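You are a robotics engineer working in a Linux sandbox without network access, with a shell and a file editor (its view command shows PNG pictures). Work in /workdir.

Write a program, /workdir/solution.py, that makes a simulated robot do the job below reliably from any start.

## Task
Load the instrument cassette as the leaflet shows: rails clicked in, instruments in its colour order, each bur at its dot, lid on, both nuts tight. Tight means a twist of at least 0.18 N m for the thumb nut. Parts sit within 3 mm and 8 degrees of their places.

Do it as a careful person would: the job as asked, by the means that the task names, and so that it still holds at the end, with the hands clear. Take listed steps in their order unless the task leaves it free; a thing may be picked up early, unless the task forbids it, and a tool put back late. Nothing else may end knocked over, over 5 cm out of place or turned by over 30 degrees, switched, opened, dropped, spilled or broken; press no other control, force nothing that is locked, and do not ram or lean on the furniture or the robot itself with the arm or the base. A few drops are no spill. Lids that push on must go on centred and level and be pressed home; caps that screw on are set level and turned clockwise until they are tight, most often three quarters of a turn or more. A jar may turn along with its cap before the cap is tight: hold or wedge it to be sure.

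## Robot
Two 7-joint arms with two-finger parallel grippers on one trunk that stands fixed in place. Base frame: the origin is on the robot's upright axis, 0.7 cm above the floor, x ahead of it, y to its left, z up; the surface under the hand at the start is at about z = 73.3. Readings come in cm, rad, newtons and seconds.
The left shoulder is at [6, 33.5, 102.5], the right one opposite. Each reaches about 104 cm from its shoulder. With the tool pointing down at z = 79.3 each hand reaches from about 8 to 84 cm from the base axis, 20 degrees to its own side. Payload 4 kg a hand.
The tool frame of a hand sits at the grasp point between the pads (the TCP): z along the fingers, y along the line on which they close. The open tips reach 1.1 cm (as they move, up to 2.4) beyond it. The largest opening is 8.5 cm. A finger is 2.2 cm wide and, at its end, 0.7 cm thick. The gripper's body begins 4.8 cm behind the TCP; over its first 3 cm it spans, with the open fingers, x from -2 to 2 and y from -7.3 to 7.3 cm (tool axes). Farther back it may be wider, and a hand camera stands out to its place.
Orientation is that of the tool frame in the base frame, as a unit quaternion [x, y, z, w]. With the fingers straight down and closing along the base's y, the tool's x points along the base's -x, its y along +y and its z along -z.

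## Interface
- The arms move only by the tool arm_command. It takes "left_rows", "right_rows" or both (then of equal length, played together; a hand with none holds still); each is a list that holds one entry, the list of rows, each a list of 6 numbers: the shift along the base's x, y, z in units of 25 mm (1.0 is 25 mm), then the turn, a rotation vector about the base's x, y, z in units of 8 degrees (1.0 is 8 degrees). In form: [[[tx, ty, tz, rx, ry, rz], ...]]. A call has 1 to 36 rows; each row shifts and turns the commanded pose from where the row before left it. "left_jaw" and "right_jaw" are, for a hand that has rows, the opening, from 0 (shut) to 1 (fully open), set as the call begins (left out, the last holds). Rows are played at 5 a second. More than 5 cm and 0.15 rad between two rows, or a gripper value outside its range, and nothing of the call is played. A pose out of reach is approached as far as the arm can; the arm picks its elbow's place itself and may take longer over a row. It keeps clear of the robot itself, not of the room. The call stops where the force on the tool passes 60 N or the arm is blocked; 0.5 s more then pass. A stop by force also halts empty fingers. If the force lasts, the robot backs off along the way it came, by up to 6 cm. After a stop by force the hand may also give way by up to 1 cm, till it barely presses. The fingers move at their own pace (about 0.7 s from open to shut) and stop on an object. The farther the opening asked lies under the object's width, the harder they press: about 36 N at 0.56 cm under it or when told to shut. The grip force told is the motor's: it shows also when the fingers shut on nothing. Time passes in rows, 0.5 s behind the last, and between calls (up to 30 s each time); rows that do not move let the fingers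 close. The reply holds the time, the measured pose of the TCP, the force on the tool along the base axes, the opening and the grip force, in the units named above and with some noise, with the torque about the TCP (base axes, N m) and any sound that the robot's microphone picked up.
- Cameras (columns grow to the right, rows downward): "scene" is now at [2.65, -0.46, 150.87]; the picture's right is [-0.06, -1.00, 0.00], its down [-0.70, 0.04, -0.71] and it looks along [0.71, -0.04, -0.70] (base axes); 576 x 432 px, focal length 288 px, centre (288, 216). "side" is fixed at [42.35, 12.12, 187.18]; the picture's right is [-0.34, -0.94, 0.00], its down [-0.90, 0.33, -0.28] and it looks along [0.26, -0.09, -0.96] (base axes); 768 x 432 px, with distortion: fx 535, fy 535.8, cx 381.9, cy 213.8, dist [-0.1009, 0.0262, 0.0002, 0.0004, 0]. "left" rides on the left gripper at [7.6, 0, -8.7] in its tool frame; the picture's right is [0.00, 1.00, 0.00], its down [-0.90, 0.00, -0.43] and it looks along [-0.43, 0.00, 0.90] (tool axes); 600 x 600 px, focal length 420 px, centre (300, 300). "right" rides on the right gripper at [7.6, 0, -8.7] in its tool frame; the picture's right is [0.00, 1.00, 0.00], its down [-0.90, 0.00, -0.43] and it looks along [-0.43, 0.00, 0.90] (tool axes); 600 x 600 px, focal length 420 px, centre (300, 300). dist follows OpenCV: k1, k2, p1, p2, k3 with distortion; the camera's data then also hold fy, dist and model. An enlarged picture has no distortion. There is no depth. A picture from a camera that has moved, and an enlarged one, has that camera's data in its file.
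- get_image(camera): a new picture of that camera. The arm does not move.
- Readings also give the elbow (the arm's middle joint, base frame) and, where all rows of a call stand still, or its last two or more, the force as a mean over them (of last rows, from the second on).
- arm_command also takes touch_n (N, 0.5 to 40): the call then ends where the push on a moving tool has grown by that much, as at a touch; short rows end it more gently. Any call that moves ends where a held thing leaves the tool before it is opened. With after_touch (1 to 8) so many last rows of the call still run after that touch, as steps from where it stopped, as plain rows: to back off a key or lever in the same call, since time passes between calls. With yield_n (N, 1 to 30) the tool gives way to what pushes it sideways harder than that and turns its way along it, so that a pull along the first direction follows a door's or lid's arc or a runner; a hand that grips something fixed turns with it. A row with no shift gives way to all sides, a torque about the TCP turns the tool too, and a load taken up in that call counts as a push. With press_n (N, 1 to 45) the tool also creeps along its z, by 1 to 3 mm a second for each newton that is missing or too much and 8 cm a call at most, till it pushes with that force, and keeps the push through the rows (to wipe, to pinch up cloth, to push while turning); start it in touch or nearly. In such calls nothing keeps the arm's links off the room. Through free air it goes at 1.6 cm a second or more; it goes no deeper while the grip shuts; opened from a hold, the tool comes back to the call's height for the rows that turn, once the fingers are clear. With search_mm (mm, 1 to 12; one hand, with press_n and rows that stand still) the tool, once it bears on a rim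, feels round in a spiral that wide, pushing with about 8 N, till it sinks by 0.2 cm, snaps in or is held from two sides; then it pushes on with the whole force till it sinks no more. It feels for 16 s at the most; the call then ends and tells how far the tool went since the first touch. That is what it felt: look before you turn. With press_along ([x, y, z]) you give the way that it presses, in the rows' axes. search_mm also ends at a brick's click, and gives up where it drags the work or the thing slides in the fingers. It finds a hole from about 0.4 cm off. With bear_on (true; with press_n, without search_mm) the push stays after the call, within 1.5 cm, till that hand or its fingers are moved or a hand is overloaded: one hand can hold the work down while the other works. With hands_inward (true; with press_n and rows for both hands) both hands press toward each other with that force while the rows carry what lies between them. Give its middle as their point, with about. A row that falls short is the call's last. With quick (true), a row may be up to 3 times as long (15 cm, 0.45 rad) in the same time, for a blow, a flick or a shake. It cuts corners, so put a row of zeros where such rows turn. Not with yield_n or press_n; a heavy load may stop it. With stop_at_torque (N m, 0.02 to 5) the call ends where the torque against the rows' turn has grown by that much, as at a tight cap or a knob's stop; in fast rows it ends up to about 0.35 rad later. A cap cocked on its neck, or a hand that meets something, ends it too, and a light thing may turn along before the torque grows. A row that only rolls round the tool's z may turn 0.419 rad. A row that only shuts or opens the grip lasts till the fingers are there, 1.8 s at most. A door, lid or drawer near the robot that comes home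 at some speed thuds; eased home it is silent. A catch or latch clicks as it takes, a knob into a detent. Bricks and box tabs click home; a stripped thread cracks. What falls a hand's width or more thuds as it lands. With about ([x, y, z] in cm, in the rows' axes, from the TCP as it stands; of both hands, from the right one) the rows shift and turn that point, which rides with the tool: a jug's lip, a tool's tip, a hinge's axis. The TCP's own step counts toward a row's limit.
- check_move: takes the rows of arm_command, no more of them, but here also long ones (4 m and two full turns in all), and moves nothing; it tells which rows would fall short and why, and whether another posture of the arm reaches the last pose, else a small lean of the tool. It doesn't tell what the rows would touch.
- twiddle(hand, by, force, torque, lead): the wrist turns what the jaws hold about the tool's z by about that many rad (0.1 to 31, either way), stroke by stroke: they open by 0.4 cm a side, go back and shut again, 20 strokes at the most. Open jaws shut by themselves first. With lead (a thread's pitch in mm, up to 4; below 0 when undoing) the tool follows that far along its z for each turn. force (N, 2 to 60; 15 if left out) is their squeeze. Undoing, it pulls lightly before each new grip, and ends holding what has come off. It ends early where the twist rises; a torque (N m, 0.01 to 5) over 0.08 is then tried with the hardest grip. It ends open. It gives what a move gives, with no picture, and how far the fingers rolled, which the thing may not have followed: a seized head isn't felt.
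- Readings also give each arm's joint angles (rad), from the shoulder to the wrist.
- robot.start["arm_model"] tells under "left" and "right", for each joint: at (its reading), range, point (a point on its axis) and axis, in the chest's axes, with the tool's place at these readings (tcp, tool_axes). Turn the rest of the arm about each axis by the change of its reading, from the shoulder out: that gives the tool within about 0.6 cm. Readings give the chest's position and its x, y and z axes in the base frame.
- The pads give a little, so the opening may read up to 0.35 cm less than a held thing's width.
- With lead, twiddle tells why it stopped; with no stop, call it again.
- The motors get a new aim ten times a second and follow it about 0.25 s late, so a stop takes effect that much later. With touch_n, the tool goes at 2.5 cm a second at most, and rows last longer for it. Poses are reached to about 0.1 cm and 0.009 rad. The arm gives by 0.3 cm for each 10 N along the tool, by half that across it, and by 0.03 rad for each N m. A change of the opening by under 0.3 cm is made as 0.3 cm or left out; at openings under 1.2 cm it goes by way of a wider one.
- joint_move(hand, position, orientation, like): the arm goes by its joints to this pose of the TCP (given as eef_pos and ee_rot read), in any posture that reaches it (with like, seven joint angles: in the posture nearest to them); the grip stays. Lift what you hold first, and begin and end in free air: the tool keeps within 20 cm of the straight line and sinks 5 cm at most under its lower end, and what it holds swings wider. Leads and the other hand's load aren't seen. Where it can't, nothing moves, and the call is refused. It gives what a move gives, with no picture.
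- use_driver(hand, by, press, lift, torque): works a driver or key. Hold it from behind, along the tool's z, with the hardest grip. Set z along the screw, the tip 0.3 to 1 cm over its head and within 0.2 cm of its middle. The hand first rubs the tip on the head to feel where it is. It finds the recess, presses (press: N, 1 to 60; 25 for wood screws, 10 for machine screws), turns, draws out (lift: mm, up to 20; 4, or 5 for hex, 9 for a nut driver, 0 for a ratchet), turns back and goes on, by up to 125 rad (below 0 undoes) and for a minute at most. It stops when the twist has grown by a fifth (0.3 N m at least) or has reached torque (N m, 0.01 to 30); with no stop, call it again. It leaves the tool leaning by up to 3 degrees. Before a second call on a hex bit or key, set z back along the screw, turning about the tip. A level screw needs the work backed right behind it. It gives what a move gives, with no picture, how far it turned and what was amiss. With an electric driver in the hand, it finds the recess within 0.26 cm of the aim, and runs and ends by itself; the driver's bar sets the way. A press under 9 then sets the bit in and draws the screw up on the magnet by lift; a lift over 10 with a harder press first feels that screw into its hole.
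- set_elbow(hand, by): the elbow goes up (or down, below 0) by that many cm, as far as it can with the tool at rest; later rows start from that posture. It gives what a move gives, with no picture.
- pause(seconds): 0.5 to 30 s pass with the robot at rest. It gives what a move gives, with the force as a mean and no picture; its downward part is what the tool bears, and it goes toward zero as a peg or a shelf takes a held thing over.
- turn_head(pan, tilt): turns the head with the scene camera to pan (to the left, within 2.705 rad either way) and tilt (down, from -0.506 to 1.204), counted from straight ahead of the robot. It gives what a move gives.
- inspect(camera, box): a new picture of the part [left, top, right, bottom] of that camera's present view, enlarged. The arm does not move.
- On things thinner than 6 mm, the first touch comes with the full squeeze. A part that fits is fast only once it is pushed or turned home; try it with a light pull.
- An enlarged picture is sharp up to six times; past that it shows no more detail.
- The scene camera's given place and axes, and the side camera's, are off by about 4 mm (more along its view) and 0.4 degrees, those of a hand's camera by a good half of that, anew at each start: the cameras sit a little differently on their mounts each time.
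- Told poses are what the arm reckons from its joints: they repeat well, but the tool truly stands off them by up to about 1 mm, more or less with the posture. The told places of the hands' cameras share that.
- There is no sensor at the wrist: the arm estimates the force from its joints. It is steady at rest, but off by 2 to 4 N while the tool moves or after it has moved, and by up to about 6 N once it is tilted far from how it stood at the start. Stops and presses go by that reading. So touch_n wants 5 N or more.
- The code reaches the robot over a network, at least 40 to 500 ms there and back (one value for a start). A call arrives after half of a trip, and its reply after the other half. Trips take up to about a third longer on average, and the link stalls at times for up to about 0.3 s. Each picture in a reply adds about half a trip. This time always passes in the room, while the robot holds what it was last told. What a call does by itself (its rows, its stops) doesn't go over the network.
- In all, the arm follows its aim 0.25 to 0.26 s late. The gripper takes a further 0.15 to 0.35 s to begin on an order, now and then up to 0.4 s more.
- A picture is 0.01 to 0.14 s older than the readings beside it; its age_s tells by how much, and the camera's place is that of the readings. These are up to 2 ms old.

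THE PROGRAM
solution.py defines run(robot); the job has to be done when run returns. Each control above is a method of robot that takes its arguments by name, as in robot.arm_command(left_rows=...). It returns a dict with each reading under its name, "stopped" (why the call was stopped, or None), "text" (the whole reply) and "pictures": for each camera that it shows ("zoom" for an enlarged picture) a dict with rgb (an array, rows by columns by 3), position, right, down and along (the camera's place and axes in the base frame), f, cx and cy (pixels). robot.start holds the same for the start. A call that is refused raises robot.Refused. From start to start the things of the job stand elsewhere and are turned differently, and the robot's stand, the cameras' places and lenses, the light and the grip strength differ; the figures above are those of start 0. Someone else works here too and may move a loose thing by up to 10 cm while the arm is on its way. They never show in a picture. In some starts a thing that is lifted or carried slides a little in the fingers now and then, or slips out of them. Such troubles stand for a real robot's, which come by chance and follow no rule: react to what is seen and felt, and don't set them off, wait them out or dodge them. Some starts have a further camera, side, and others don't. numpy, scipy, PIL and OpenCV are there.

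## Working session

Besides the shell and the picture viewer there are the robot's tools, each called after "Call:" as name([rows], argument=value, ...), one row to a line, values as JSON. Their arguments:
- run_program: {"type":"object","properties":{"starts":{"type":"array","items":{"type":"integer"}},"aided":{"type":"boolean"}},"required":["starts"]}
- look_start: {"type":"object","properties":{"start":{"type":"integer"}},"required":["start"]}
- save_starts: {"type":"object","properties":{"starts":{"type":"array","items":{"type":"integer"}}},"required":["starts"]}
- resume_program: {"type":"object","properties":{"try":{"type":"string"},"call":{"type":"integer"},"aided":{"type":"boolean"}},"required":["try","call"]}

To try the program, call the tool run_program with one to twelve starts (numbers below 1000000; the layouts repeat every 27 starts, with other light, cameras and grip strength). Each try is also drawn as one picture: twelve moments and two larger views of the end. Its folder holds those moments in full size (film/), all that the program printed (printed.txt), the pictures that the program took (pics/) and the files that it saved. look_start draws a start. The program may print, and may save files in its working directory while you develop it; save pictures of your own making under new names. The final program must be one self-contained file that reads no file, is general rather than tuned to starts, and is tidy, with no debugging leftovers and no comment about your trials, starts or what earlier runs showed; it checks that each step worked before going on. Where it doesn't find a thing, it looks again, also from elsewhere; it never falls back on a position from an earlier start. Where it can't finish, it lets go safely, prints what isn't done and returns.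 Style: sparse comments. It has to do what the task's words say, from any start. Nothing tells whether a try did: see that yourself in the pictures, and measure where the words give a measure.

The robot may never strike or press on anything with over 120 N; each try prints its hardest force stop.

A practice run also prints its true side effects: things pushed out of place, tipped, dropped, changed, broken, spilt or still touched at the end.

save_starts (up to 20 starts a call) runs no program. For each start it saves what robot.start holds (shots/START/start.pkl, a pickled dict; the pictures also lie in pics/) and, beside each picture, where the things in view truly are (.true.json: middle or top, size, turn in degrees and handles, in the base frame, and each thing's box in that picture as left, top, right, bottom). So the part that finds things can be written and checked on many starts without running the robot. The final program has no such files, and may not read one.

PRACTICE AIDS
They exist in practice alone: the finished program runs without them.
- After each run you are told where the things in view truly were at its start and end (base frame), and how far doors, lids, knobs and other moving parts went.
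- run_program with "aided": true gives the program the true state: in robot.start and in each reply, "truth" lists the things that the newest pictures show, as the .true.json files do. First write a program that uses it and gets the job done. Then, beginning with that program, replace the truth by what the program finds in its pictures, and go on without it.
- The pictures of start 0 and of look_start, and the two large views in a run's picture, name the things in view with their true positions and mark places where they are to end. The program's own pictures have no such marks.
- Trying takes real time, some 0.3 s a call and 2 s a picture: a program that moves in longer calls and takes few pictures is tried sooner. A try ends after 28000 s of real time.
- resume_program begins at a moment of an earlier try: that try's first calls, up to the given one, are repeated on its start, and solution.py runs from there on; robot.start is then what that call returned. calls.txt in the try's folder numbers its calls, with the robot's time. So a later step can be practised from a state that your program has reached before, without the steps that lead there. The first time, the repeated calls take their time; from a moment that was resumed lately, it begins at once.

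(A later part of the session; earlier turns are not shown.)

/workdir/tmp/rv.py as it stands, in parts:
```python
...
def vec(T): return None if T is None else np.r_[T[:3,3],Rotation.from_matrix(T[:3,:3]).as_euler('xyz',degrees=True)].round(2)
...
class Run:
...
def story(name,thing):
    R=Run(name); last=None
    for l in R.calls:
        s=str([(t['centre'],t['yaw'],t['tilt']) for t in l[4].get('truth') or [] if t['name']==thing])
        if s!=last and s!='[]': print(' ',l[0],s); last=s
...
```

```bash
cd /workdir && cat src/g_plan.py src/c_vision.py
```

```text
# ---------------------------------------------------------------- choosing grasps

MARGIN, HOVER, RELEASE = .12, 2.5, .4


@dataclass
class Plan:
    cost: float
    arm: Arm
    grasp: np.void
    tool: np.ndarray                              # where the hand takes the part
    goal: np.ndarray                              # where the part goes
    final: bool = True                            # whether that is its seat


class Planner:
    def __init__(self, cell, part):
        self.cell, self.part = cell, part
        self.obstacles = cell.obstacles(part, cell.cassette if part.snug else None)

    def clear(self, tools, opening, margin=MARGIN):
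        hand, tools = gripper(opening), raised(tools, MARGIN + .01)
        free = hand.lowest(tools) > self.cell.table + margin
        for obstacle in self.obstacles:
            free[free] = hand.gap(tools[free], *obstacle) > margin
        return free

    @staticmethod
    def effort(arm, tools):
        lean = np.degrees(np.arccos(np.clip(-tools[:, 2, 2], -1, 1)))
        effort = (lean / 55) ** 4 + np.maximum(0, -arm.side * tools[:, 1, 3] / 25) ** 2
        possible = (lean < 72) & (norm(arm.wrist(tools), axis=1) < FARTHEST)
        effort[~possible] = np.inf
        effort[possible] += arm.posture(tools[possible])[1]
        return effort

    def picks(self, arm, pose):
        """The grasps by which the arm can take the part at that pose, each as deep as it goes."""
        table = self.part.grasps.copy()
        tools = pose @ table['pose']
        table['cost'] += self.effort(arm, tools) + 8 * tools[:, 2, 1] ** 2
        pending, done = np.isfinite(table['cost']) & (abs(tools[:, 2, 1]) < .6), np.zeros(len(table), bool)
        for share in (0, .25, .5, .75, 1):
            for opening in np.unique(table['opening'][pending]):
                tried = np.flatnonzero(pending & (table['opening'] == opening))
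                higher = raised(tools[tried], share * table['give'][tried])
                free = self.clear(higher, opening)
                table['pose'][tried[free]] = inv(pose) @ higher[free]
                table['cost'][tried[free]] += 2 * share ** 2
                pending[tried[free]], done[tried[free]] = False, True
        return table[done]

    def prospects(self, pose):
        """How well the part can be taken at that pose: up to 1 for each kind of grasp."""
        picks = np.concatenate([self.picks(arm, pose) for arm in self.cell.arms])
        return sum(1 / (1 + picks['cost'][picks['width'] == width].min()) for width in np.unique(picks['width']))

    def carry(self, arm, pose, picks, goals, coaxial=False):
        """The best way of taking the part by one of the picks and letting go of it at one of the goals."""
        if coaxial:
            picks = picks[picks['pose'][:, 2, 2] < -.999]
        pick, goal = every(np.arange(len(picks)), np.arange(len(goals)))
        tools = goals[goal] @ picks['pose'][pick]
        costs = picks['cost'][pick] + self.effort(arm, tools) + 5 * np.maximum(0, arm.side * tools[:, 1, 2]) ** 2
        order = np.argsort(costs)[:np.isfinite(costs).sum()]
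        for first in range(0, len(order), 40):
            batch = order[first:first + 40]
            widths, free = picks['width'][pick[batch]], np.zeros(len(batch), bool)
            for width in np.unique(widths):
                free[widths == width] = self.clear(tools[batch[widths == width]], width + RELEASE)
            if free.any():
                i = batch[free][0]
                return Plan(costs[i], arm, picks[pick[i]], pose @ picks['pose'][pick[i]], goals[goal[i]])
        return None

    def direct(self, pose):
        """The best plan that takes the part from that pose to its seat."""
        part = self.part
        goals = raised(self.cell.cassette.pose @ part.seat, part.let_go) @ part.symmetries
        plans = [self.carry(arm, pose, self.picks(arm, pose), goals, isinstance(part, Nut)) for arm in self.cell.arms]
        return min(filter(None, plans), key=lambda plan: plan.cost, default=None)

    def free_places(self):
        """Bare places of the table in front of the work, nearest first."""
        cell, radius = self.cell, self.part.shape.radius
        front = min(board.centre[0] for board in cell.boards) - 16 - radius
        x, y = every((front, front - 3), cell.cassette.centre[1] + np.arange(-30, 31, 10))
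        places = shift(x, y, cell.table)
        room = Shape((None, box(radius + 1, radius + 1, (0, 3))))
        for obstacle in cell.obstacles(self.part):
            places = places[room.gap(places, *obstacle) > 0]
        places = places[np.unique(places[:, 1, 3], return_index=True)[1]]
        return sorted(places, key=lambda place: apart(place, self.part.pose)[0] + apart(place, cell.cassette.pose)[0])

    def staged(self, pose):
        """The best plan that puts the part down where it can then be taken to its seat."""
        part, best = self.part, None
        picks = [(arm, self.picks(arm, pose)) for arm in self.cell.arms]
        for place in self.free_places():
            for (rank, rest), yaw in itertools.product(enumerate(part.rests), ALL_ROUND[::3]):
                resting = turn('z', yaw) @ rest @ shift(*-part.shape.middle)
                resting = place @ raised(resting, -part.shape.lowest(resting))
                goals = resting @ (part.symmetries if isinstance(part, Round) else np.eye(4)[None])
                plans = [self.carry(arm, pose, table, raised(goals, .05)) for arm, table in picks]
                plan = min(filter(None, plans), key=lambda plan: plan.cost, default=None)
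                if plan and (not best or plan.cost + rank < best.cost):
                    onward = plan if part.seat is None else self.direct(resting)
                    plan.cost += rank + 2 + (onward.cost if onward else 50 - 5 * self.prospects(resting))
                    plan.final = False
                    best = plan if not best or plan.cost < best.cost else best
            if best and best.cost < 30:
                break
        return best

    def best(self):
        plans = [self.direct(self.part.pose)]
        if not plans[0] or plans[0].cost > 4:
            plans.append(self.staged(self.part.pose))
        return min(filter(None, plans), key=lambda plan: plan.cost, default=None)

    def stroke(self):
        """The arm, and the two ends of a stroke of its shut fingers, that rolls the part toward the open."""
        part, options = self.part, []
        radius = part.shape.halves[0, 1]
        top = shift(*apply(part.pose, part.shape.centres)[0] + radius * UP) @ turn('z', heading(part.pose[:3, part.long_axis]))
        lead, along, tilt, yaw, lean = every(np.arange(-.3, .5, .1), (0, -.4, .4), (0, -10, 10, -20, 20), (0, 180),
                                             (0, -15, 15, -30, 30, -40, 40))
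        for arm, way in itertools.product(self.cell.arms, (1, -1)):
            def rolled(pose, distance):
                return top @ shift(0, way * distance, 0) @ inv(top) @ pose

            distance = lead + .6
            starts = (top @ turn('x', tilt) @ shift(along, -way * lead, 0) @ turn('z', yaw) @ turn('y', lean) @ DOWN
                      @ shift(-.8 * np.sign(lean), 0, -fingertip(0)))
            ends = rolled(starts, 2 * distance)
            costs = np.maximum(self.effort(arm, starts), self.effort(arm, ends))
            costs += abs(along) + abs(tilt) / 10 + abs(lean) / 30 - 2 * distance
            costs[~(self.clear(starts, 0, .03) & self.clear(ends, 0, .03))] = np.inf
            track = rolled(raised(part.pose, .4), np.array([.5, 1, 1.5, 2]))
            free = np.min([part.shape.gap(track, *obstacle) for obstacle in self.obstacles], axis=0) > -.1
            for place in part.dead_ends:
                free &= norm((apply(track, [part.shape.middle])[:, 0] - place)[:, :2], axis=1) > .4
            free = np.cumprod(free)
            costs -= free.sum() + 3 * max(clear and self.prospects(raised(pose, -.4)) for clear, pose in zip(free, track))
            options.append((costs.min(), arm, starts[costs.argmin()], ends[costs.argmin()]))
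        cost, *stroke = min(options, key=lambda option: option[0])
        if not part.rolls or abs(part.pose[2, part.long_axis]) > .7 or np.isinf(cost):
            raise Setback(f'there is no way to grip the {part.name}')
        part.dead_ends.append(part.centre)
        return stroke


# ---------------------------------------------------------------- vision

# Bounds of hue, saturation and value, once the table top has been scaled to white. Gold has a second set for its glint.
COLOURS = {
    'teal': (170, 196, .35, 1, .1, 2), 'blue': (208, 232, .3, 1, .15, 2), 'green': (95, 130, .22, 1, .15, 2),
    'purple': (255, 295, .18, 1, .2, 2), 'red': (-8, 7, .42, 1, .3, 2), 'orange': (19, 30, .57, 1, .55, 2),
    'yellow': (43, 56, .48, 1, .45, 2), 'pink': (322, 352, .22, .6, .4, 2),
    'gold': [(37, 50, .55, 1, .35, 2), (46, 62, .33, 1, .9, 2)],
    'brown': (6, 19, .38, .75, .2, .9), 'wood': (24, 40, .2, .65, .25, 2), 'black': (-99, 459, 0, .4, 0, .38),
    'grey': (-99, 459, 0, .3, .4, 1), 'white': (-99, 459, 0, .16, .8, 2), 'steel': (-99, 459, 0, .3, .15, 2),
    'any': (-99, 459, 0, 1, 0, 2), 'mark': (-99, 459, 0, 1, 0, 2),
}
RANDOM = np.random.default_rng(0)


def likeness(rgb, colour, shaded=False):
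    """How much each pixel looks like the colour, from 0 to 1."""
    hsv, like = cv2.cvtColor(rgb, cv2.COLOR_RGB2HSV), 0
    for low, high in np.float32(COLOURS[colour]).reshape(-1, 3, 2).swapaxes(1, 2):
        low[2] *= not shaded
        off = hsv - (low + high) / 2
        off[..., 0] = (off[..., 0] + 180) % 360 - 180
        like = np.clip((1 + ((high - low) / 2 - abs(off)) / np.float32([4, .08, .12])).min(-1), like, 1)
    return like * (rgb[..., 0] > 0)


def table_colour(picture):
    pixels = picture['rgb'][::4, ::4].reshape(-1, 3).astype(float)
    return np.median(pixels[(np.ptp(pixels, axis=1) < .2 * pixels.max(1)) & (pixels.max(1) > 90)], axis=0)


class View:
    """A picture with its camera, and the shapes that may stand in the way."""

    def __init__(self, picture, white, blockers=()):
        axes = np.transpose([picture[key] for key in ('right', 'down', 'along')])
        self.pose = frame(Rotation.from_matrix(axes), picture['position'])
        self.focal, self.centre = picture['f'], np.array([picture['cx'], picture['cy']]) - .5
        self.rgb = cv2.GaussianBlur(np.float32((picture['rgb'] + 1.) / white), (0, 0), .8)
        self.rgb /= np.clip(np.percentile(self.rgb[::8, ::8].max(2), 65), .7, 1.3)
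        self.blockers = list(blockers)

    @property
    def eye(self):
        return self.pose[:3, 3]

    def project(self, points):
        local = apply(inv(self.pose), points)
        return self.focal * local[..., :2] / np.maximum(local[..., 2:], .1) + self.centre

    def scale(self, point):
        """Pixels per cm at that point."""
        return self.focal / norm(point - self.eye)

    def sample(self, pixels, image=None):
        return cv2.remap(self.rgb if image is None else image, np.float32(pixels), None, cv2.INTER_LINEAR)

    def shows(self, points, blockers=()):
        pixels = self.project(points)
        shown = ((pixels > 5) & (pixels < np.array(self.rgb.shape[1::-1]) - 6)).all(1)
        for shape, pose in [*self.blockers, *blockers]:
            shown &= ~shape.hides(pose, self.eye, points)
        return shown

    def without(self, things):
        """A copy in which the hands and these shapes are blacked out."""
        view = copy.copy(self)
        view.rgb = self.rgb.copy()
        for shape, pose in [*self.blockers, *things]:
            for _, corners in shape.pieces:
                if apply(inv(self.pose) @ pose, corners)[:, 2].min() > 3:
                    cv2.fillConvexPoly(view.rgb, cv2.convexHull(np.int32(self.project(apply(pose, corners)))), 0)
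        return view

    def moved(self, motion):
        view = copy.copy(self)
        view.pose, view.blockers = motion @ self.pose, [(shape, motion @ pose) for shape, pose in self.blockers]
        return view

    def flatten(self, plane, reach, scale):
        """The picture laid on the plane: rows run along its x, columns along its y, from -reach on."""
        steps = np.array([[0, 1 / scale, -reach], [1 / scale, 0, -reach], [0, 0, 0], [0, 0, 1]])
        lens = np.array([[self.focal, 0, self.centre[0], 0], [0, self.focal, self.centre[1], 0], [0, 0, 1, 0]])
        return cv2.warpPerspective(self.rgb, lens @ inv(self.pose) @ plane @ steps, (int(2 * reach * scale),) * 2,
                                   flags=cv2.WARP_INVERSE_MAP | cv2.INTER_LINEAR)

    def footprint(self, height):
        """The level frame at which the camera looks, and about how far around it the picture goes."""
        ray = self.pose[:3, :3] @ [*(np.array(self.rgb.shape[1::-1]) / 2 - self.centre) / self.focal, 1]
        depth = (height - self.eye[2]) / ray[2]
        return shift(*self.eye + depth * ray), .62 * depth * self.rgb.shape[1] / self.focal

    def outline(self, shape, pose, blockers):
        """Visible points on the shape's outline, with their outward normals and colours."""
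        body = np.zeros(self.rgb.shape[:2], np.uint8)
        spacing = max(3, shape.radius * self.scale(pose[:3, 3]) / 40)
        parts = []
        for colour, corners in shape.pieces:
            if colour:
                corners = apply(pose, corners)
                pixels = self.project(corners)
                ring = cv2.convexHull(np.float32(pixels), returnPoints=False)[:, 0]
                cv2.fillConvexPoly(body, np.int32(pixels[ring].round()), 1)
                ring = np.r_[ring, ring[0]]
                steps = np.diff(pixels[ring], axis=0)
                run = np.r_[0, np.cumsum(norm(steps, axis=1))]
                ticks = np.arange(0, .999 * run[-1], max(spacing, run[-1] / 500))
                parts.append((np.transpose([np.interp(ticks, run, c) for c in corners[ring].T]),
                              unit(steps[np.searchsorted(run, ticks, 'right') - 1])[:, ::-1] * (1, -1),
                              [colour] * len(ticks)))
        points, normals, colours = map(np.concatenate, zip(*parts))
        free = (self.sample([self.project(points) + 2.5 * normals], body)[0] == 0) | (colours == 'mark')
        keep = free & self.shows(points, blockers)
        return points[keep], normals[keep], colours[keep]

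    def tint(self, point, radius):
        """The median colour around a point."""
        around = np.transpose(every(*[np.linspace(-.7, .7, 7) * radius * self.scale(point)] * 2))
        return np.median(self.sample([self.project([point]) + around]), axis=1, keepdims=True)

    def edges(self, points, normals, colours, span):
        """Along each normal: edges with the colour on their inside, and the same less if it goes on outside."""
        lines = self.project(points)[:, None] + np.arange(-span, span + 1)[:, None] * normals[:, None]
        aside = 1.5 * normals[:, None, ::-1] * (1, -1)
        left, right = self.sample(lines + aside), self.sample(lines - aside)
        rgb = (left + right + self.sample(lines)) / 3
        across, along = norm(np.gradient(rgb, axis=1), axis=2), norm(left - right, axis=2) / 3
        strength = np.maximum(across - .7 * along - .004, 0) / (across + .02)
        strength *= across >= ndimage.maximum_filter1d(across, 3)
        like = np.zeros_like(strength)
        for colour in set(colours):
            own = colours == colour
            like[own] = likeness(rgb[own], 'steel' if colour in ('grey', 'white') else colour, shaded=True)
        strength *= .1 + .9 * np.maximum(np.roll(like, 2, 1), np.roll(like, 5, 1))
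        return strength, strength * (1 - .6 * np.roll(like, -3, 1))


def fit(shape, pose, views, spread, axes=None, blockers=()):
    """The pose near this one whose outline lies best on the views' edges, and the share of it that does.

    spread holds the likely shifts along, and turns about, the axes of a frame (the shape's own if none).
    """
    axes = pose @ shift(*shape.middle) if axes is None else axes
    spread, best, share = np.array(spread, float), np.zeros(6), 0

    def motion(step):
        return axes @ nudge(step * spread) @ inv(axes)

    for width in (1, .3, .08):
        moves = [motion(best + .01 * step) @ inv(motion(best)) for step in np.eye(6)]
        seen = [(view, *view.outline(shape, motion(best) @ pose, blockers)) for view in views]
        seen = [entry for entry in seen if len(entry[1]) > 5]
        if not seen:
            return pose, 0
        slopes = np.float32(np.hstack([
            [((view.project(apply(move, points)) - view.project(points)) * normals).sum(1) * 100 for move in moves]
            for view, points, normals, _ in seen]))
        sway = norm(slopes, axis=0) * width
        span = int(min(3 * sway.max(), 150)) + 10
        found, merit = map(np.vstack, zip(*(view.edges(*outline, span) for view, *outline in seen)))
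        merit[:, :6] = merit[:, -6:] = 0
        starts = np.int32(np.arange(len(merit)) * merit.shape[1])

        def look_up(table, steps):
            return table.take(starts + np.clip(np.float32(steps) @ slopes + span + .5, 0, 2 * span).astype(np.int32))

        cloud = np.vstack([np.zeros(6), RANDOM.normal(size=(int(600 + 2400 * width), 6)) * width])
        for generation in range(7):
            blur = int(max(3, .5 * np.median(sway) * .7 ** generation)) | 1
            table = ndimage.uniform_filter1d(ndimage.maximum_filter1d(merit, blur), blur)
            score = look_up(table, cloud).mean(1) - .003 * ((best + cloud) ** 2).sum(1)
            elite = cloud[np.argsort(-score)[:50]]
            a, b, c = elite[RANDOM.integers(50, size=(3, 450))]
            cloud = np.vstack([elite, a + (b - c) * RANDOM.uniform(.1, .7, (450, 1))])
        best = best + elite[0]
        slack = int(max(1.5, .04 * seen[0][0].scale(pose[:3, 3])) + .5)
        share = np.minimum(look_up(ndimage.maximum_filter1d(found, 2 * slack + 1), elite[:1]) / .3, 1).mean()
    return motion(best) @ pose, share


def best_of(fits):
    return max(fits, key=lambda result: result[1])


def find_dots(view, plane, reach):
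    """Round dark dots on the plane, as points in space."""
    scale = 20
    grey = cv2.GaussianBlur(np.log(view.flatten(plane, reach, scale).mean(2) + .05), (0, 0), .09 * scale)
    gx, gy = np.gradient(grey)
    (xx, xy), yy = np.gradient(gx), np.gradient(gy, axis=1)
    mean, skew = (xx + yy) / 2, np.hypot((xx - yy) / 2, xy)
    i, j = np.nonzero((mean == ndimage.maximum_filter(mean, 9)) & (mean > .01) & (skew < .25 * mean))
    places = np.c_[i - gx[i, j] / xx[i, j], j - gy[i, j] / yy[i, j]] / scale - reach
    return apply(plane, np.c_[places, 0 * i])


def fit_grid(view, pose, height, reach=13):
    """The pose of a thing that bears the dot grid at that height, or None.

    Of the ways in which the grid covers the dots equally well, the one nearest to the given pose is taken.
    """
    plane = pose @ shift(0, 0, height)
    dots = find_dots(view, plane, reach)
    places = apply(inv(plane), dots) @ [1, 1j, 0]
    pairs = cKDTree(dots).query_pairs(1.2 * DOT_PITCH, output_type='ndarray')
    links = places[pairs[:, 0]] - places[pairs[:, 1]]
    if len(links) < 25:
        return None
    way = np.exp(1j * np.angle((links ** 4).sum()) / 4)
    even = (abs(np.angle((links / way) ** 4)) < .5) & (abs(abs(links) / np.median(abs(links)) - 1) < .1)
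    dots = dots[np.unique(pairs[even])]
    if len(dots) < 25:
        return None
    pixels = view.project(dots)
    dots = view.eye + (dots - view.eye) * DOT_PITCH / abs(links[even]).mean()
    crowd = cKDTree(dots).query_ball_point(dots, 2.5, return_length=True)
    seed = dots[np.argmax(crowd - norm(dots - plane[:3, 3], axis=1))]
    start = lattice = shift(*seed - plane[:3, 3]) @ plane @ turn('z', np.angle(way, deg=True))
    for radius, slack in ((2.5, .2), (5, .2), (9, .15), (22, .12), (22, .05)):
        eye, local = apply(inv(lattice), [view.eye]), apply(inv(lattice), dots)
        local = eye + (local - eye) * eye[:, 2:] / (eye - local)[:, 2:]
        cells = np.round(local / DOT_PITCH)
        used = (norm(local - cells * DOT_PITCH, axis=1) < slack) & (norm(local, axis=1) < radius)

        def errors(step):
            seen = view.project(apply(start @ nudge(step), cells[used] * DOT_PITCH))
            return np.r_[(seen - pixels[used]).ravel(), step * (.1, .1, .5, .5, .5, .1)]

        lattice = start @ nudge(least_squares(errors, np.zeros(6), loss='soft_l1', f_scale=.3).x)
    if used.sum() < 25:
        return None
    quarter, i, j = every((0, 90, 180, 270), np.arange(-12.5, 13), np.arange(-12.5, 13))
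    options = lattice @ shift(i * DOT_PITCH, j * DOT_PITCH, -height) @ turn('z', quarter)
    halves = np.where(quarter[:, None] % 180, DOT_COUNT[::-1], DOT_COUNT) / 2
    covered = (abs(cells[used, None, :2] - np.c_[i, j]) < halves).all(2).sum(0)
    distance, angle = apart(options, pose)
    return options[np.argmax(covered - np.minimum(2 * distance, 1.5) - .3 * distance - .05 * angle)]


def spot_patches(view, shape, height):
    """Level frames on the patches that have about the shape's colour and size, x along their length."""
    scale, colour = 8, shape.pieces[0][0]
    size = np.ptp(np.vstack([points for c, points in shape.pieces if c == colour]), axis=0).max()
    plane, reach = view.footprint(height)
    mask = np.uint8(likeness(view.flatten(plane, reach, scale), colour) > .5)
    mask = cv2.morphologyEx(cv2.medianBlur(mask, 3), cv2.MORPH_OPEN, np.ones((3, 3)))
    spots = []
    for contour in cv2.findContours(mask, cv2.RETR_EXTERNAL, cv2.CHAIN_APPROX_SIMPLE)[0]:
        (y, x), sides, angle = cv2.minAreaRect(contour)
        length, width = max(sides) / scale, min(sides) / scale
        if .65 * size < length < size + 3 and .5 < width < 4.5:
            yaw = (90 if sides[0] > sides[1] else 0) - angle
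            spots.append(plane @ shift(x / scale - reach, y / scale - reach, 0) @ turn('z', yaw))
    return spots


def spot_burs(view, shape, height):
    """Level frames on what looks most like this bur lying down, x from its shank to its head."""
    scale, colour, radius = 16, shape.pieces[0][0], shape.halves[0, 0] - .03
    plane, reach = view.footprint(height)
    spots = []
    for yaw in np.arange(0, 180, 7.5):
        turned = plane @ turn('z', yaw)
        flat = view.flatten(turned, reach, scale)
        along, across = (np.sqrt(cv2.transform(cv2.Sobel(flat, -1, *order, scale=1 / 8) ** 2, np.ones((1, 3))))
                         for order in ((0, 1), (1, 0)))
        sides = cv2.blur(cv2.dilate(np.maximum(across - along - .004, 0) / (across + .03), np.ones((1, 3))), (1, 17))
        ends = cv2.blur(cv2.dilate(np.maximum(along - .4 * across - .004, 0) / (along + .03), np.ones((5, 1))), (5, 1))
        body = cv2.blur(likeness(flat, colour), (9, 15))

        def at(image, x, y):
            return np.roll(image, (-round(x * scale), -round(y * scale)), (0, 1))

        for way in (1, -1):
            score = at(body, .9 * way, 0) ** 3 * (1 - .7 * at(sides, -2.6 * way, 0))
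            for side in (1, -1):
                shank = at(sides, -.4 * way, .15 * side) * at(sides, -1.1 * way, .15 * side)
                head = at(ends, .2 * way, .3 * side) * at(ends, 1.65 * way, .15 * side)
                score *= at(sides, .9 * way, radius * side) * np.sqrt((shank + .01) * (head + .02))
            for _ in range(3):
                i, j = np.unravel_index(score.argmax(), score.shape)
                spots.append((score[i, j], turned @ shift(i / scale - reach, j / scale - reach, 0)
                              @ turn('z', 90 - 90 * way)))
                score[max(i - scale, 0):i + scale, max(j - scale, 0):j + scale] = 0
    least, best = max(.0002, .1 * max(score for score, _ in spots)), []
    for score, spot in sorted(spots, key=lambda entry: -entry[0]):
        if score > least and len(best) < 8 and all(np.greater(apart(spot, other), (1, 60)).any() for other in best):
            best.append(spot)
    return best
```

```bash
cd /workdir && cat src/a_geometry.py src/b_shapes.py; cat exp/full.py exp/dev.py build.sh
```

```text
"""Loads the instrument cassette as its leaflet shows.

Lengths are in cm, angles in degrees (joints in rad), poses are 4x4 matrices in the base frame.
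"""
import copy
import itertools
import re
from dataclasses import dataclass

import cv2
import numpy as np
from scipy import ndimage
from scipy.optimize import least_squares, linear_sum_assignment
from scipy.spatial import cKDTree
from scipy.spatial.transform import Rotation, Slerp

inv, norm = np.linalg.inv, np.linalg.norm
UP = np.array([0, 0, 1.])


class Setback(Exception):
    """A step did not go as planned; it may be tried again."""


# ---------------------------------------------------------------- geometry

def shift(x, y, z):
    offset = np.stack(np.broadcast_arrays(x, y, z), -1)
    pose = np.tile(np.eye(4), offset.shape[:-1] + (1, 1))
    pose[..., :3, 3] = offset
    return pose


def turn(axis, degrees):
    angle = np.radians(degrees)
    i, j = {'x': (1, 2), 'y': (2, 0), 'z': (0, 1)}[axis]
    pose = shift(0 * angle, 0, 0)
    pose[..., i, i] = pose[..., j, j] = np.cos(angle)
    pose[..., j, i], pose[..., i, j] = np.sin(angle), -np.sin(angle)
    return pose


def frame(rotation, place):
    pose = shift(*np.moveaxis(np.asarray(place), -1, 0))
    pose[..., :3, :3] = rotation.as_matrix()
    return pose


def nudge(step):
    """The pose for a shift and a rotation vector, six numbers in all."""
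    return frame(Rotation.from_rotvec(step[3:], degrees=True), step[:3])


def raised(pose, height):
    return shift(0, 0, height) @ pose


def apply(pose, points):
    return np.asarray(points) @ pose[..., :3, :3].swapaxes(-1, -2) + pose[..., None, :3, 3]


def unit(vectors):
    return vectors / (norm(vectors, axis=-1, keepdims=True) + 1e-9)


def heading(vector):
    return np.degrees(np.arctan2(vector[1], vector[0]))


def levelled(pose):
    return shift(*pose[:3, 3]) @ turn('z', heading(pose[:3, 0]))


def apart(a, b):
    """Distance and angle between poses."""
    cosine = ((a[..., :3, :3] * b[..., :3, :3]).sum((-1, -2)) - 1) / 2
    return norm(a[..., :3, 3] - b[..., :3, 3], axis=-1), np.degrees(np.arccos(np.clip(cosine, -1, 1)))


def every(*choices):
    return [grid.ravel() for grid in np.meshgrid(*choices, indexing='ij')]


DOWN = turn('x', 180)


def box(x, y, z):
    """Corners of a box; each extent is a pair of bounds or half a width."""
    return np.array(list(itertools.product(*((-a, a) if np.isscalar(a) else a for a in (x, y, z)))), float)


def lathe(*profile, sides=24):
    """Points of a body of revolution about z, from pairs of height and radius."""
    angles = np.arange(sides) * 2 * np.pi / sides
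    return np.array([(r * np.cos(a), r * np.sin(a), z) for z, r in profile for a in angles])


class Shape:
    """A rigid body of convex pieces, each a colour and its corner points."""

    def __init__(self, *pieces):
        self.pieces = pieces
        self.points = np.vstack([points for _, points in pieces])
        low, high = (np.array([bound(points, 0) for _, points in pieces]) for bound in (np.min, np.max))
        self.centres, self.halves = (high + low) / 2, (high - low) / 2
        self.middle, self.radius = (high.max(0) + low.min(0)) / 2, norm(high.max(0) - low.min(0)) / 2

    def lowest(self, poses):
        return (poses[..., 2, :3] @ self.points.T).min(-1) + poses[..., 2, 3]

    def gap(self, poses, other, other_pose):
        """Clearance from another shape at each pose, by separating axes of the pieces' boxes."""
        gaps = norm(apply(poses, [self.middle])[:, 0] - apply(other_pose, [other.middle]), axis=1)
        gaps -= self.radius + other.radius
        near = gaps < 5
        u, v = np.broadcast_arrays(poses[near, :3, :3].swapaxes(1, 2), other_pose[:3, :3].T)
        axes = unit(np.concatenate([u, v, np.cross(u[:, :, None], v[:, None]).reshape(-1, 9, 3) + 1e-6], 1))
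        spans = []
        for shape, pose in ((self, poses[near]), (other, other_pose)):
            local = axes @ pose[..., :3, :3]
            spans.append(np.float32([local @ shape.centres.T + axes @ pose[..., :3, 3:], abs(local) @ shape.halves.T]))
        a, b = spans[0][..., None], spans[1][..., None, :]
        gaps[near] = (abs(a[0] - b[0]) - a[1] - b[1]).max(1).min((1, 2))
        return gaps

    def hides(self, pose, eyes, points):
        """Whether the pieces' boxes stand between the eyes and the points."""
        eyes, points = (apply(inv(pose), np.atleast_2d(a))[:, None] for a in (eyes, points))
        ray = points - eyes + 1e-9
        middle, half = (self.centres - eyes) / ray, self.halves / abs(ray)
        enter, leave = (middle - half).max(-1), (middle + half).min(-1)
        return ((enter < leave) & (enter > .05) & (enter < .995)).any(-1)


# ---------------------------------------------------------------- the hand and the parts

FULL_OPENING = 8.5


def fingertip(opening):
    """How far the fingertips reach beyond the TCP."""
    return np.sqrt(5.75 ** 2 - (opening / 2 - .57) ** 2) - 3.35


def gripper(opening):
    half, tip = opening / 2, fingertip(opening)
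    finger = [box(1.1, (half, half + .7), (tip - 3.8, tip)),
              box(.7, (half, half + 1.35), (tip - 3.8, tip - .9)),
              box(1.5, (half, half + 2.2), (tip - 5, tip - 3.3)),
              box(2, (half, half + 3.6), (tip - 6.5, tip - 4.1)),
              box(2, (0, max(half + 3.2, 6.2)), (-9.5, tip - 6))]
    body = [box(3.8, 3.8, (-20, -6.4)), box((3, 10), 1.4, (-11.5, -8.3)), box((-5.5, 0), 2, (-12.5, -8)),
            box((0, 8.5), 4.6, (-16.5, -13.4)), box(5, 5, (-36, -14))]
    return Shape(*(('black', piece) for piece in finger + [piece * (1, -1, 1) for piece in finger] + body))


def pads(opening):
    """The finger pads as the hand's camera sees them, with rounded tips."""
    arc, tip = np.linspace(0, np.pi / 2, 5), fingertip(opening) + .12
    profile = [*zip(.68 + .4 * np.cos(arc), tip - .4 + .4 * np.sin(arc)), (1.08, tip - 3.75)]
    pad = np.array([(side * x, opening / 2 + y, z) for x, z in profile for side in (1, -1) for y in (.02, .69)])
    return Shape(('any', pad), ('any', pad * (1, -1, 1)))


def bur(colour, *head):
    return Shape((colour, lathe(*head)), ('any', lathe((0, .08), (.06, .135), (1.9, .135), sides=12)))


def instrument(colour):
    along_x = turn('y', 90)
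    return Shape((colour, apply(along_x, lathe((-5.47, .35), (-4.8, .5), (4.8, .5), (5.47, .35)))),
                 (None, box(8.6, .35, .15)))


def tooth(x0, x1):
    return np.vstack([box((x0, x1), .6, (.65, 1.55)), box((x0 + .18, x1 - .18), .6, (1.55, 1.8))])


def prism(corners, z):
    return np.array([(x, y, height) for x, y in corners for height in z])


def walls(x, y, z, thick):
    return [(None, piece * (side, side, 1)) for side in (1, -1)
            for piece in (box((x - thick, x), y, z), box(x, (y - thick, y), z))]


NOTCH_PITCH, HOLE_PITCH, DOT_PITCH, DOT_COUNT = 2.25, 2.1, .8, np.array([18, 22])
FLOOR, RIM, STUD_TOP, LID_TOP = .5, 1.7, 3.6, 3.4
RAIL_X, RAIL_Y, BLOCK_X, BLOCK_Y, STUD_Y = -1.69, 4, 5.8, -.4, 12.1
THREAD_PITCH, TIGHT = 1, .18                      # of the nuts, in mm and N m

CASSETTE_RIM = Shape(*walls(8, 9.6, (0, RIM), .3),
                     *((None, box(1.2, (9.6 * side, 13.3 * side), (0, RIM))) for side in (1, -1)),
                     *((None, box(.3, .3, (RIM, STUD_TOP)) + (0, STUD_Y * side, 0)) for side in (1, -1)))
CASSETTE = Shape((None, box(8, 9.6, (0, FLOOR))), (None, box(1.4, 7, (0, .8)) + (BLOCK_X, BLOCK_Y, 0)),
                 *((None, box(6, .9, (0, .8)) + (RAIL_X, y, 0)) for y in (RAIL_Y, -RAIL_Y)), *CASSETTE_RIM.pieces)
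LID = Shape(('teal', box(.7, 2.5, (LID_TOP, 5.1))), (None, box(8, 9.6, (0, LID_TOP))), (None, box(1.2, 13.3, (0, .3))))
RAIL = Shape(('teal', np.vstack([box(5.7, .6, (.15, .65)), box(5.55, .45, (0, .15))])),
             *(('teal', tooth(max(x - .6, -5.7), min(x + .6, 5.7))) for x in np.arange(-2.5, 3) * NOTCH_PITCH))
BLOCK_HOLES = 5.65 - HOLE_PITCH * np.arange(6)
BLOCK = Shape(('blue', prism([(6.7, 1.1), (6.7, -1.1), (-6.7, -1.1), (-6.7, .3), (-5.9, 1.1)], (0, 1.5))),
              *(('mark', lathe((1.5, .26)) + (x, .75, 0)) for x in BLOCK_HOLES))
NUT = Shape(('blue', lathe((2.8, 1.26), (4, 1.26))), ('any', lathe((0, .65), (2.8, .65))), ('mark', lathe((4, .35))))
LEAFLET = Shape(('any', box((0, .1), 21, (0, 29.8))))
PLAIN_BOARD = Shape(('wood', box(13.4, 13.5, (0, .8))))
TOOL_BOARD = Shape(*PLAIN_BOARD.pieces, ('mark', box((10.28, 12.5), 12.65, (.8, 2))),
                   *((None, box((-12.4, 6.4), (y - .45, y + .45), (.8, 1.5))) for y in (-.5, 7.5)),
                   *((None, box(.25, .45, (1.5, 2.5)) + (x + side, y, 0))
                     for x, side, y in zip(*every(range(-11, 6, 4), (-.8, .8), (-.5, 7.5)))))
RACK_HOLES = shift(11.38, np.arange(-10.5, 11, 4.2), .8)
BURS = {
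    'grey': bur('grey', (1.93, .28), (2.13, .5), (2.95, .45), (3.45, .22), (3.51, .1)),
    'gold': bur('gold', (1.92, .25), (2.07, .5), (3.38, .5), (3.56, .33)),
    'white': bur('white', (1.86, .22), (2.22, .41), (2.95, .52), (3.31, .45), (3.48, .2)),
    'brown': bur('brown', (1.84, .45), (1.93, .65), (3.13, .65), (3.43, .48), (3.58, .18)),
    'pink': bur('pink', (1.87, .38), (1.97, .55), (3.12, .55), (3.41, .39), (3.47, .2)),
    'black': bur('black', (1.89, .35), (1.99, .5), (2.78, .5), (3.33, .3), (3.54, .1)),
}

_persist = Job.persist
def persist(s, what, step, *a):
    try: _persist(s, what, step, *a)
    except Setback:
        if 'bur' not in what.split()[-1]: raise
        s.free_hands(); s.cell.burs.remove(a[0]); print('SKIPPED', what); a[0].pose = s.cell.cassette.pose @ a[0].seat
Job.persist = persist
_search = Cell.search; SEARCHED = []
def search(s, part, near):
    if SEARCHED.count(part) >= 1: raise Setback('no second search')
    try: _search(s, part, near)
    except Setback: SEARCHED.append(part); raise
Cell.search = search


import pickle, time, traceback, functools
OUT = open('out.txt', 'w'); LOG = []; FITS = []; TRUTH = {}; DEPTH = [0]; NPIC = [0]
np.set_printoptions(precision=2, suppress=True, linewidth=200)
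def say(*a): print(' ' * DEPTH[0], *a, file=OUT, flush=True)
def vec(T): return None if T is None else ' '.join(f'{x:.2f}' for x in T[:3, 3]) + ' |' + ' '.join(f'{x:.1f}' for x in Rotation.from_matrix(T[:3, :3]).as_euler('xyz', degrees=True))
import warnings; warnings.filterwarnings('ignore', 'Gimbal')
def short(a):
    if isinstance(a, np.ndarray) and a.shape == (4, 4): return '<' + vec(a) + '>'
    if isinstance(a, Plan): return f"Plan({a.arm.name} c{a.cost:.1f} w{a.grasp['width']:.1f} g<{vec(a.grasp['pose'])}> t<{vec(a.tool)}> to<{vec(a.goal @ a.grasp['pose'])}>)"
    if hasattr(a, 'name'): return a.name
    if isinstance(a, View): return f'V{a.id}'
    if isinstance(a, (list, tuple)): return '[' + ','.join(map(short, a[:4])) + ']'
    if isinstance(a, (float, np.floating)): return f'{a:.2f}'
    return str(a)[:50].replace('\n', '')
def rel(c, h):
    a = c.arms[h == 'right']
    if a.held is None or a.held.seat is None: return ''
    X = inv(c.cassette.pose @ a.held.seat) @ a.tool @ a.grip
    return 'rel ' + vec(X) if norm(X[:3, 3]) < 5 else ''
_call = Cell.call
def call(s, name, **k):
    t = time.time(); r = _call(s, name, **k)
    T = {}
    for x in r.get('truth') or []: T.setdefault(x['name'], []).append(x)
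    TRUTH.update(T)
    LOG.append((len(LOG) + 1, name, k, '', {a: b for a, b in s.readings.items() if a not in ('pictures', 'arm_model')}, time.time() - t))
    if name in ('inspect', 'get_image'): NPIC[0] += 1
    else:
        h = k.get('hand') or ('left' if 'left_rows' in k else 'right')
        ex = [l for l in r['text'].split('\n') if not l.startswith(('left_', 'right_', 'time', 'chest', 'head pan', 'left joints', 'right joints')) and 'mean' not in l]
        say(f'  #{len(LOG)} {s.readings["time"]:.0f}s', h[0], *(f'{a.replace(h + "_", "")}={len(b[0]) if a.endswith("rows") else short(b)}' for a, b in k.items()), np.array(r.get(h + '_eef_pos')), 'F', np.array(r.get(h + '_contact_force')), 'w', r.get(h + '_gripper_width'), r.get(h + '_grip_force'), rel(s, h), *ex)
    return r
Cell.call = call
_vi = View.__init__
def vi(s, picture, white, *a): _vi(s, picture, white, *a); s.id = NPIC[0] - 1; s.white = white
View.__init__ = vi
def pack(v): return dict(id=v.id, white=v.white, pose=v.pose, blockers=[(b.pieces, p) for b, p in v.blockers])
_fit = fit
def fit(shape, pose, views, spread, axes=None, blockers=()):
    r = _fit(shape, pose, views, spread, axes, blockers)
    FITS.append(dict(call=len(LOG), shape=shape.pieces, pose=pose, views=[pack(v) for v in views], spread=spread, axes=axes, blockers=[(b.pieces, p) for b, p in blockers], out=r))
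    say(f'    ~fit{len(FITS) - 1}', shape.pieces[0][0], short(views), short(r))
    return r
_fg = fit_grid
def fit_grid(view, pose, height, **k):
    r = _fg(view, pose, height, **k)
    FITS.append(dict(call=len(LOG), grid=height, pose=pose, views=[pack(view)], k=k, out=r))
    say(f'  grid{len(FITS) - 1}', short(view), short(r), '' if r is None else 'd' + short(inv(pose) @ r))
    return r
def trace(cls, *names):
    for n in names:
        if not hasattr(cls, n): continue
        def w(f, n=n):
            @functools.wraps(f)
            def g(s, *a, **k):
                say('>', n, *(short(x) for x in a if hasattr(x, 'name'))); DEPTH[0] += 1; t = time.time()
                try: r = f(s, *a, **k)
                except Setback as e: say('!! Setback', e); raise
                finally: DEPTH[0] -= 1
                if r is not None: say('<', n, short(r), f'{time.time() - t:.1f}s')
                return r
            return g
        setattr(cls, n, w(getattr(cls, n)))
NAMES={'grey bur':'tapered bur','gold bur':'diamond bur','white bur':'ceramic bur','brown bur':'coarse sanding bur','pink bur':'fine sanding bur','black bur':'polishing bur','lid':'cassette lid','bur block':'bur block','red instrument':'blunt probe','yellow instrument':'small curette','green instrument':'groove file','purple instrument':'edge lifter','orange instrument':'packing spatula'}
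trace(Cell, 'survey', 'examine', 'read_leaflet', 'read_dots', 'post_watcher', 'search', 'survey_board')
trace(Planner, 'best', 'stroke')
trace(Cell, 'offset')
if 'Job' in globals(): trace(Job, *[n for n, f in vars(Job).items() if not n.startswith('_') and n not in ('persist', 'load_all', 'work') and type(f).__name__ == 'function'])
def dump():
    pickle.dump(LOG, open('log.pkl', 'wb')); pickle.dump(FITS, open('fits.pkl', 'wb'))
def guarded(f):
    def run(robot):
        try: f(robot)
        except Exception: say(traceback.format_exc()); print(traceback.format_exc()[-400:])
        finally: dump()
    return run
#!/bin/sh
# ./build.sh            -> dev build of the real run();  ./build.sh exp/x.py -> dev build with experiment's run();  ./build.sh final
cd /workdir
if [ "$1" = final ]; then cat src/[a-z]_*.py > solution.py
else (cat src/[a-z]_*.py exp/dev.py $1; echo; echo 'run = guarded(run)') > solution.py; fi
python3 -c "compile(open('solution.py').read(),'solution.py','exec')"
```

```bash
cd /workdir && cat tmp/rv.py tmp/lg.sh tmp/ed.py; ls; ls tmp | head -80; df -h . | tail -1
```

```text
# helpers on a run's recorded fits:  R=Run('011_start1'); R.view(id); R.show([fit numbers]); R.truth(call)
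import sys,pickle,glob,os,json,time
sys.path.insert(0,'/workdir/tmp')
from dv import load,mont,stack
for f in sorted(glob.glob('/workdir/src/[a-z]_*.py')): exec(open(f).read())
np.set_printoptions(precision=2, suppress=True, linewidth=200)
import warnings; warnings.filterwarnings('ignore', 'Gimbal')
def vec(T): return None if T is None else np.r_[T[:3,3],Rotation.from_matrix(T[:3,:3]).as_euler('xyz',degrees=True)].round(2)
def draw(view,items,blockers=(),crop=None,zoom=.6,dot=1):
    im=np.uint8(np.clip(view.rgb*180,0,255))[:,:,::-1].copy()
    for (shape,pose),col in zip(items,[(0,0,255),(0,255,0),(255,0,0)]*20):
        X,n,c=view.outline(shape,pose,blockers)
        for u in view.project(X): cv2.circle(im,tuple(np.int32(u.round())),dot,col,-1)
    if crop:
        shape,pose=items[0]; u=view.project(apply(pose,shape.points)); c=(u.max(0)+u.min(0))/2; r=min(np.ptp(u,axis=0).max()*zoom+10,max(im.shape)/2)
        im=cv2.resize(cv2.getRectSubPix(im,(int(2*r),)*2,tuple(map(float,c))),(crop,crop),interpolation=cv2.INTER_AREA)
    return im
NAMES={'grey bur':'tapered bur','gold bur':'diamond bur','white bur':'ceramic bur','brown bur':'coarse sanding bur','pink bur':'fine sanding bur','black bur':'polishing bur','lid':'cassette lid','bur block':'bur block','red instrument':'blunt probe','yellow instrument':'small curette','green instrument':'groove file','purple instrument':'edge lifter','orange instrument':'packing spatula'}
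def unpack(bl): return [(Shape(*p),T) for p,T in bl]
class Run:
    def __init__(s,name):
        s.dir=f'/workdir/runs/{name}'; s.L=pickle.load(open(s.dir+'/log.pkl','rb')); s.F=pickle.load(open(s.dir+'/fits.pkl','rb'))
        s.calls=[l for l in s.L if l[1] in('inspect','get_image')]
        fs=sorted(glob.glob(s.dir+'/pics/*.png'),key=lambda f:int(os.path.basename(f).split('_')[0]))
        s.files=fs[len(fs)-len(s.calls):]
        s.meta={}
        for f in s.F:
            for v in f['views']: s.meta.setdefault(v['id'],v)
    def view(s,i):
        m=i if isinstance(i,dict) else s.meta.get(i)
        if m is None:
            cam=s.calls[i][2]['camera']; j=min((j for j in s.meta if s.calls[j][2]['camera']==cam and j>4),key=lambda j:j)
            js=[j for j in s.meta if s.calls[j][2]['camera']==cam]; j=js[min(3,len(js)-1)]
            v0=View(load(s.files[j]),s.meta[j]['white']); v=View(load(s.files[i]),s.meta[j]['white'])
            v.pose=v.pose@inv(v0.pose)@s.meta[j]['pose']; st=s.calls[i][4]
            v.blockers=[(gripper(st[h+'_gripper_width']),frame(Rotation.from_quat(st[h+'_ee_rot']),st[h+'_eef_pos'])) for h in('left','right')]
            return v
        v=View(load(s.files[m['id']]),m['white'],unpack(m['blockers'])); v.pose=m['pose']; return v
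    def args(s,n):
        f=s.F[n]; return dict(shape=Shape(*f['shape']),pose=f['pose'],views=[s.view(v) for v in f['views']],spread=f['spread'],axes=f['axes'],blockers=unpack(f['blockers']))
    def ims(s,n,size=400,zoom=.6,start=True):
        a=s.args(n); return [draw(v,[(a['shape'],s.F[n]['out'][0])]+[(a['shape'],a['pose'])]*start,a['blockers'],size,zoom) for v in a['views']]
    def raw(s,i,size=400): return cv2.resize(cv2.imread(s.files[i]),(size,size),interpolation=cv2.INTER_AREA)
    def truth(s,call=10**9):
        T={}
        for l in s.L:
            if l[0]>call: break
            N={}
            if l[1] in('inspect','get_image'):
                for x in l[4].get('truth') or []: N.setdefault(x['name'],[]).append(x)
            T.update(N)
        return T
def story(name,thing):
    R=Run(name); last=None
    for l in R.calls:
        s=str([(t['centre'],t['yaw'],t['tilt']) for t in l[4].get('truth') or [] if t['name']==thing])
        if s!=last and s!='[]': print(' ',l[0],s); last=s
def pics(R,a,b): return [i for i,l in enumerate(R.calls) if a<=l[0]<=b]
def takes(R,a,b): return [n for n,f in enumerate(R.F) if a<=f['call']<=b and f.get('spread')==(.2,.2,.03,0,0,1.5)]
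#!/bin/sh
# tmp/lg.sh run from to [width] [lines]: compact log
grep -v '~fit' runs/$1/out.txt | awk -v a="#$2 " -v n=$2 -v m=$3 'match($0,/^ *#[0-9]+ /){k=substr($0,index($0,"#")+1)+0; if(k>=n)p=1; if(k>m)exit} p{print}' | sed 's/  */ /g; s/the force on the tool changed by as much.*/TOUCH/; s/; the commanded pose.*//; s/stopped in row/STOP/; s/ *$//' | grep -v 'views_of\|free_hands' | uniq | cut -c1-${4:-170} | head -${5:-70}
def ed(path, *pairs):
    path='/workdir/'+path; s=open(path).read()
    for a,b in zip(pairs[::2],pairs[1::2]):
        assert s.count(a)==1,(path,s.count(a),a)
        s=s.replace(a,b)
    open(path,'w').write(s)
def cut(path,a,b,new):
    """replace from the start of a up to (not including) b; b=None -> end of file"""
    path='/workdir/'+path; s=open(path).read()
    assert s.count(a)==1,(path,s.count(a),a)
    i=s.index(a); j=len(s) if b is None else s.index(b,i+1)
    open(path,'w').write(s[:i]+new+s[j:])
build.sh
exp
pics
runs
shots
solution.py
src
start0
tmp
a1.py
a2.py
a3.py
a4.py
a5.py
a6.py
a7.py
c_keep.py
cal.pkl
cal.py
casPT.pkl
col.py
dv.py
e1.py
ed.py
end.py
end2.py
f2.py
f3.py
fake.py
g1.py
g2.py
g3.py
g4.py
g5.py
g6.py
g7.py
h1.py
h2.py
h3.py
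h4.py
h5.py
h6.py
held.pkl
kin0.py
lg.sh
m.png
m2.png
mock.py
mont.py
o.png
out.txt
rv.py
s1.py
s2.py
s3.py
s4.py
scenes0.png
scenes1.png
scenes2.png
sol_keep.py
spots.pkl
sum.py
t1.py
t2.py
t3.py
t4.py
t5.py
t6.py
t7.py
truth.py
tv.py
w1.py
w2.py
w3.py
/dev/vda        252G  8.1G   74G  10% /
```

```bash
cd /workdir && cat > tmp/i1.py <<'E'
exec(open('tmp/rv.py').read())
R=Run('017_start39')
for n in range(750,775):
    f=R.F[n]
    print(n,f['call'],f.get('shape',[['grid']])[0][0],[v['id'] for v in f['views']],f.get('spread'),vec(f['pose']),'->',vec(f['out'][0]) if 'shape' in f else None, round(f['out'][1],2) if 'shape' in f else '')
story('017_start39','coarse sanding bur')
E
python3 tmp/i1.py | cut -c1-220; grep -n 'fit755' runs/017_start39/out.txt
```

```text
750 473 wood [196] (0.5, 0.5, 0.05, 0, 0, 1.0) [ 62.18 -35.09  73.36   0.     0.     1.72] -> [ 62.61 -34.99  73.32   0.     0.     2.49] 0.98
751 473 wood [196] (1, 1, 0.05, 0, 0, 2) [ 62.18 -35.09  73.36   0.     0.     1.72] -> [ 62.51 -34.99  73.31   0.     0.     2.49] 0.98
752 473 wood [196] (1, 1, 0.05, 0, 0, 2) [ 62.18 -35.09  73.36   0.     0.     1.72] -> [ 62.5  -35.    73.32   0.     0.     2.49] 0.98
753 473 wood [196] (4, 4, 0.05, 0, 0, 8) [ 62.18 -35.09  73.36   0.     0.     1.72] -> [ 62.53 -35.1   73.34   0.     0.     2.51] 0.97
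754 473 wood [196] (4, 4, 0.05, 0, 0, 8) [ 62.18 -35.09  73.36   0.     0.     1.72] -> [ 62.62 -35.07  73.37   0.     0.     2.75] 0.98
755 475 wood [197, 198] (0.15, 0.15, 0.02, 0, 0, 0.4) [ 62.5  -35.    73.32   0.     0.     2.49] -> [ 62.63 -34.89  73.36   0.     0.     2.68] 0.83
756 475 brown [197] (0.15, 0.15, 0.7, 0, 5, 5) [  75.49  -30.81   74.24    0.     83.   -112.5 ] -> [  75.67  -30.7    74.21    0.05   82.66 -114.6 ] 0.6
757 475 brown [197] (0.15, 0.15, 0.7, 0, 5, 5) [ 75.49 -30.8   74.52 180.    88.    67.5 ] -> [  75.53  -30.65   74.67 -180.     88.14   67.62] 0.59
758 475 brown [197] (0.15, 0.15, 0.7, 0, 5, 5) [  75.48  -30.84   74.86 -180.     77.     67.5 ] -> [  75.51  -30.81   74.81 -179.86   75.93   64.04] 0.5
759 475 brown [197] (0.15, 0.15, 0.7, 0, 5, 5) [ 75.55 -35.81  74.24   0.    83.   112.5 ] -> [ 75.65 -35.98  74.02  -0.02  82.31 112.95] 0.59
760 475 brown [197] (0.15, 0.15, 0.7, 0, 5, 5) [ 75.55 -35.82  74.52 180.    88.   -67.5 ] -> [ 75.74 -35.96  74.53 179.65  87.2  -65.43] 0.57
761 475 brown [197] (0.15, 0.15, 0.7, 0, 5, 5) [  75.54  -35.78   74.86 -180.     77.    -67.5 ] -> [  75.64  -35.91   74.85 -180.     76.06  -67.57] 0.58
762 475 brown [197] (0.15, 0.15, 0.7, 0, 5, 5) [ 71.61 -33.32  74.24   0.    83.     0.  ] -> [ 71.49 -33.37  74.35   0.03  83.54   0.68] 0.45
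763 475 brown [197] (0.15, 0.15, 0.7, 0, 5, 5) [ 71.6  -33.32  74.52 180.    88.   180.  ] -> [  71.51  -33.4    74.62 -178.58   89.36 -177.23] 0.44
764 475 brown [197] (0.15, 0.15, 0.7, 0, 5, 5) [ 71.64 -33.32  74.86 180.    77.   180.  ] -> [  71.52  -33.39   75.28 -179.92   78.49 -178.73] 0.43
765 475 brown [197] (0.15, 0.15, 0.7, 0, 5, 5) [ 76.98 -33.32  74.24   0.    83.   180.  ] -> [  76.98  -33.37   74.55    0.01   84.37 -179.89] 0.42
766 475 brown [197] (0.15, 0.15, 0.7, 0, 5, 5) [ 76.99 -33.32  74.52 180.    88.    -0.  ] -> [ 76.92 -33.32  75.27 179.87  87.13   0.73] 0.4
767 475 brown [197] (0.15, 0.15, 0.7, 0, 5, 5) [ 76.94 -33.32  74.86 180.    77.    -0.  ] -> [ 76.98 -33.37  75.24 179.98  78.03  -0.53] 0.4
768 475 brown [198] (0.15, 0.15, 0.7, 0, 5, 5) [ 75.57 -35.67  74.24   0.    83.   112.5 ] -> [ 75.63 -35.99  73.85   0.01  82.67 111.87] 0.54
769 475 brown [198] (0.15, 0.15, 0.7, 0, 5, 5) [ 75.58 -35.68  74.52 180.    88.   -67.5 ] -> [ 75.59 -36.01  74.34 179.93  88.25 -68.55] 0.45
770 475 brown [198] (0.15, 0.15, 0.7, 0, 5, 5) [  75.56  -35.64   74.86 -180.     77.    -67.5 ] -> [ 75.82 -35.77  75.21 179.52  74.55 -61.99] 0.44
771 475 brown [198] (0.15, 0.15, 0.7, 0, 5, 5) [  75.24  -30.84   74.24    0.     83.   -105.  ] -> [  75.31  -30.58   74.09    0.09   82.2  -106.76] 0.52
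772 475 brown [198] (0.15, 0.15, 0.7, 0, 5, 5) [ 75.24 -30.83  74.52 180.    88.    75.  ] -> [  75.2   -30.51   74.53   -1.01   89.59 -105.67] 0.51
773 475 brown [198] (0.15, 0.15, 0.7, 0, 5, 5) [ 75.23 -30.87  74.86 180.    77.    75.  ] -> [  75.33  -30.65   75.1  -179.83   75.     72.58] 0.48
774 475 brown [198] (0.15, 0.15, 0.7, 0, 5, 5) [ 76.95 -33.34  74.24   0.    83.   180.  ] -> [  76.94  -33.32   74.62    0.     83.06 -178.89] 0.43
  3 [([73.4, -33.5, 76.0], 6.0, 0)]
  92 [([73.4, -33.5, 76.0], 5.0, 0)]
  473 [([73.8, -33.4, 76.0], 6.0, 0)]
  655 [([73.9, -33.4, 76.0], 6.0, 0)]
1580:       ~fit755 wood [V197,V198] [<62.63 -34.89 73.30 |0.0 0.0 2.7>,0.83]
```

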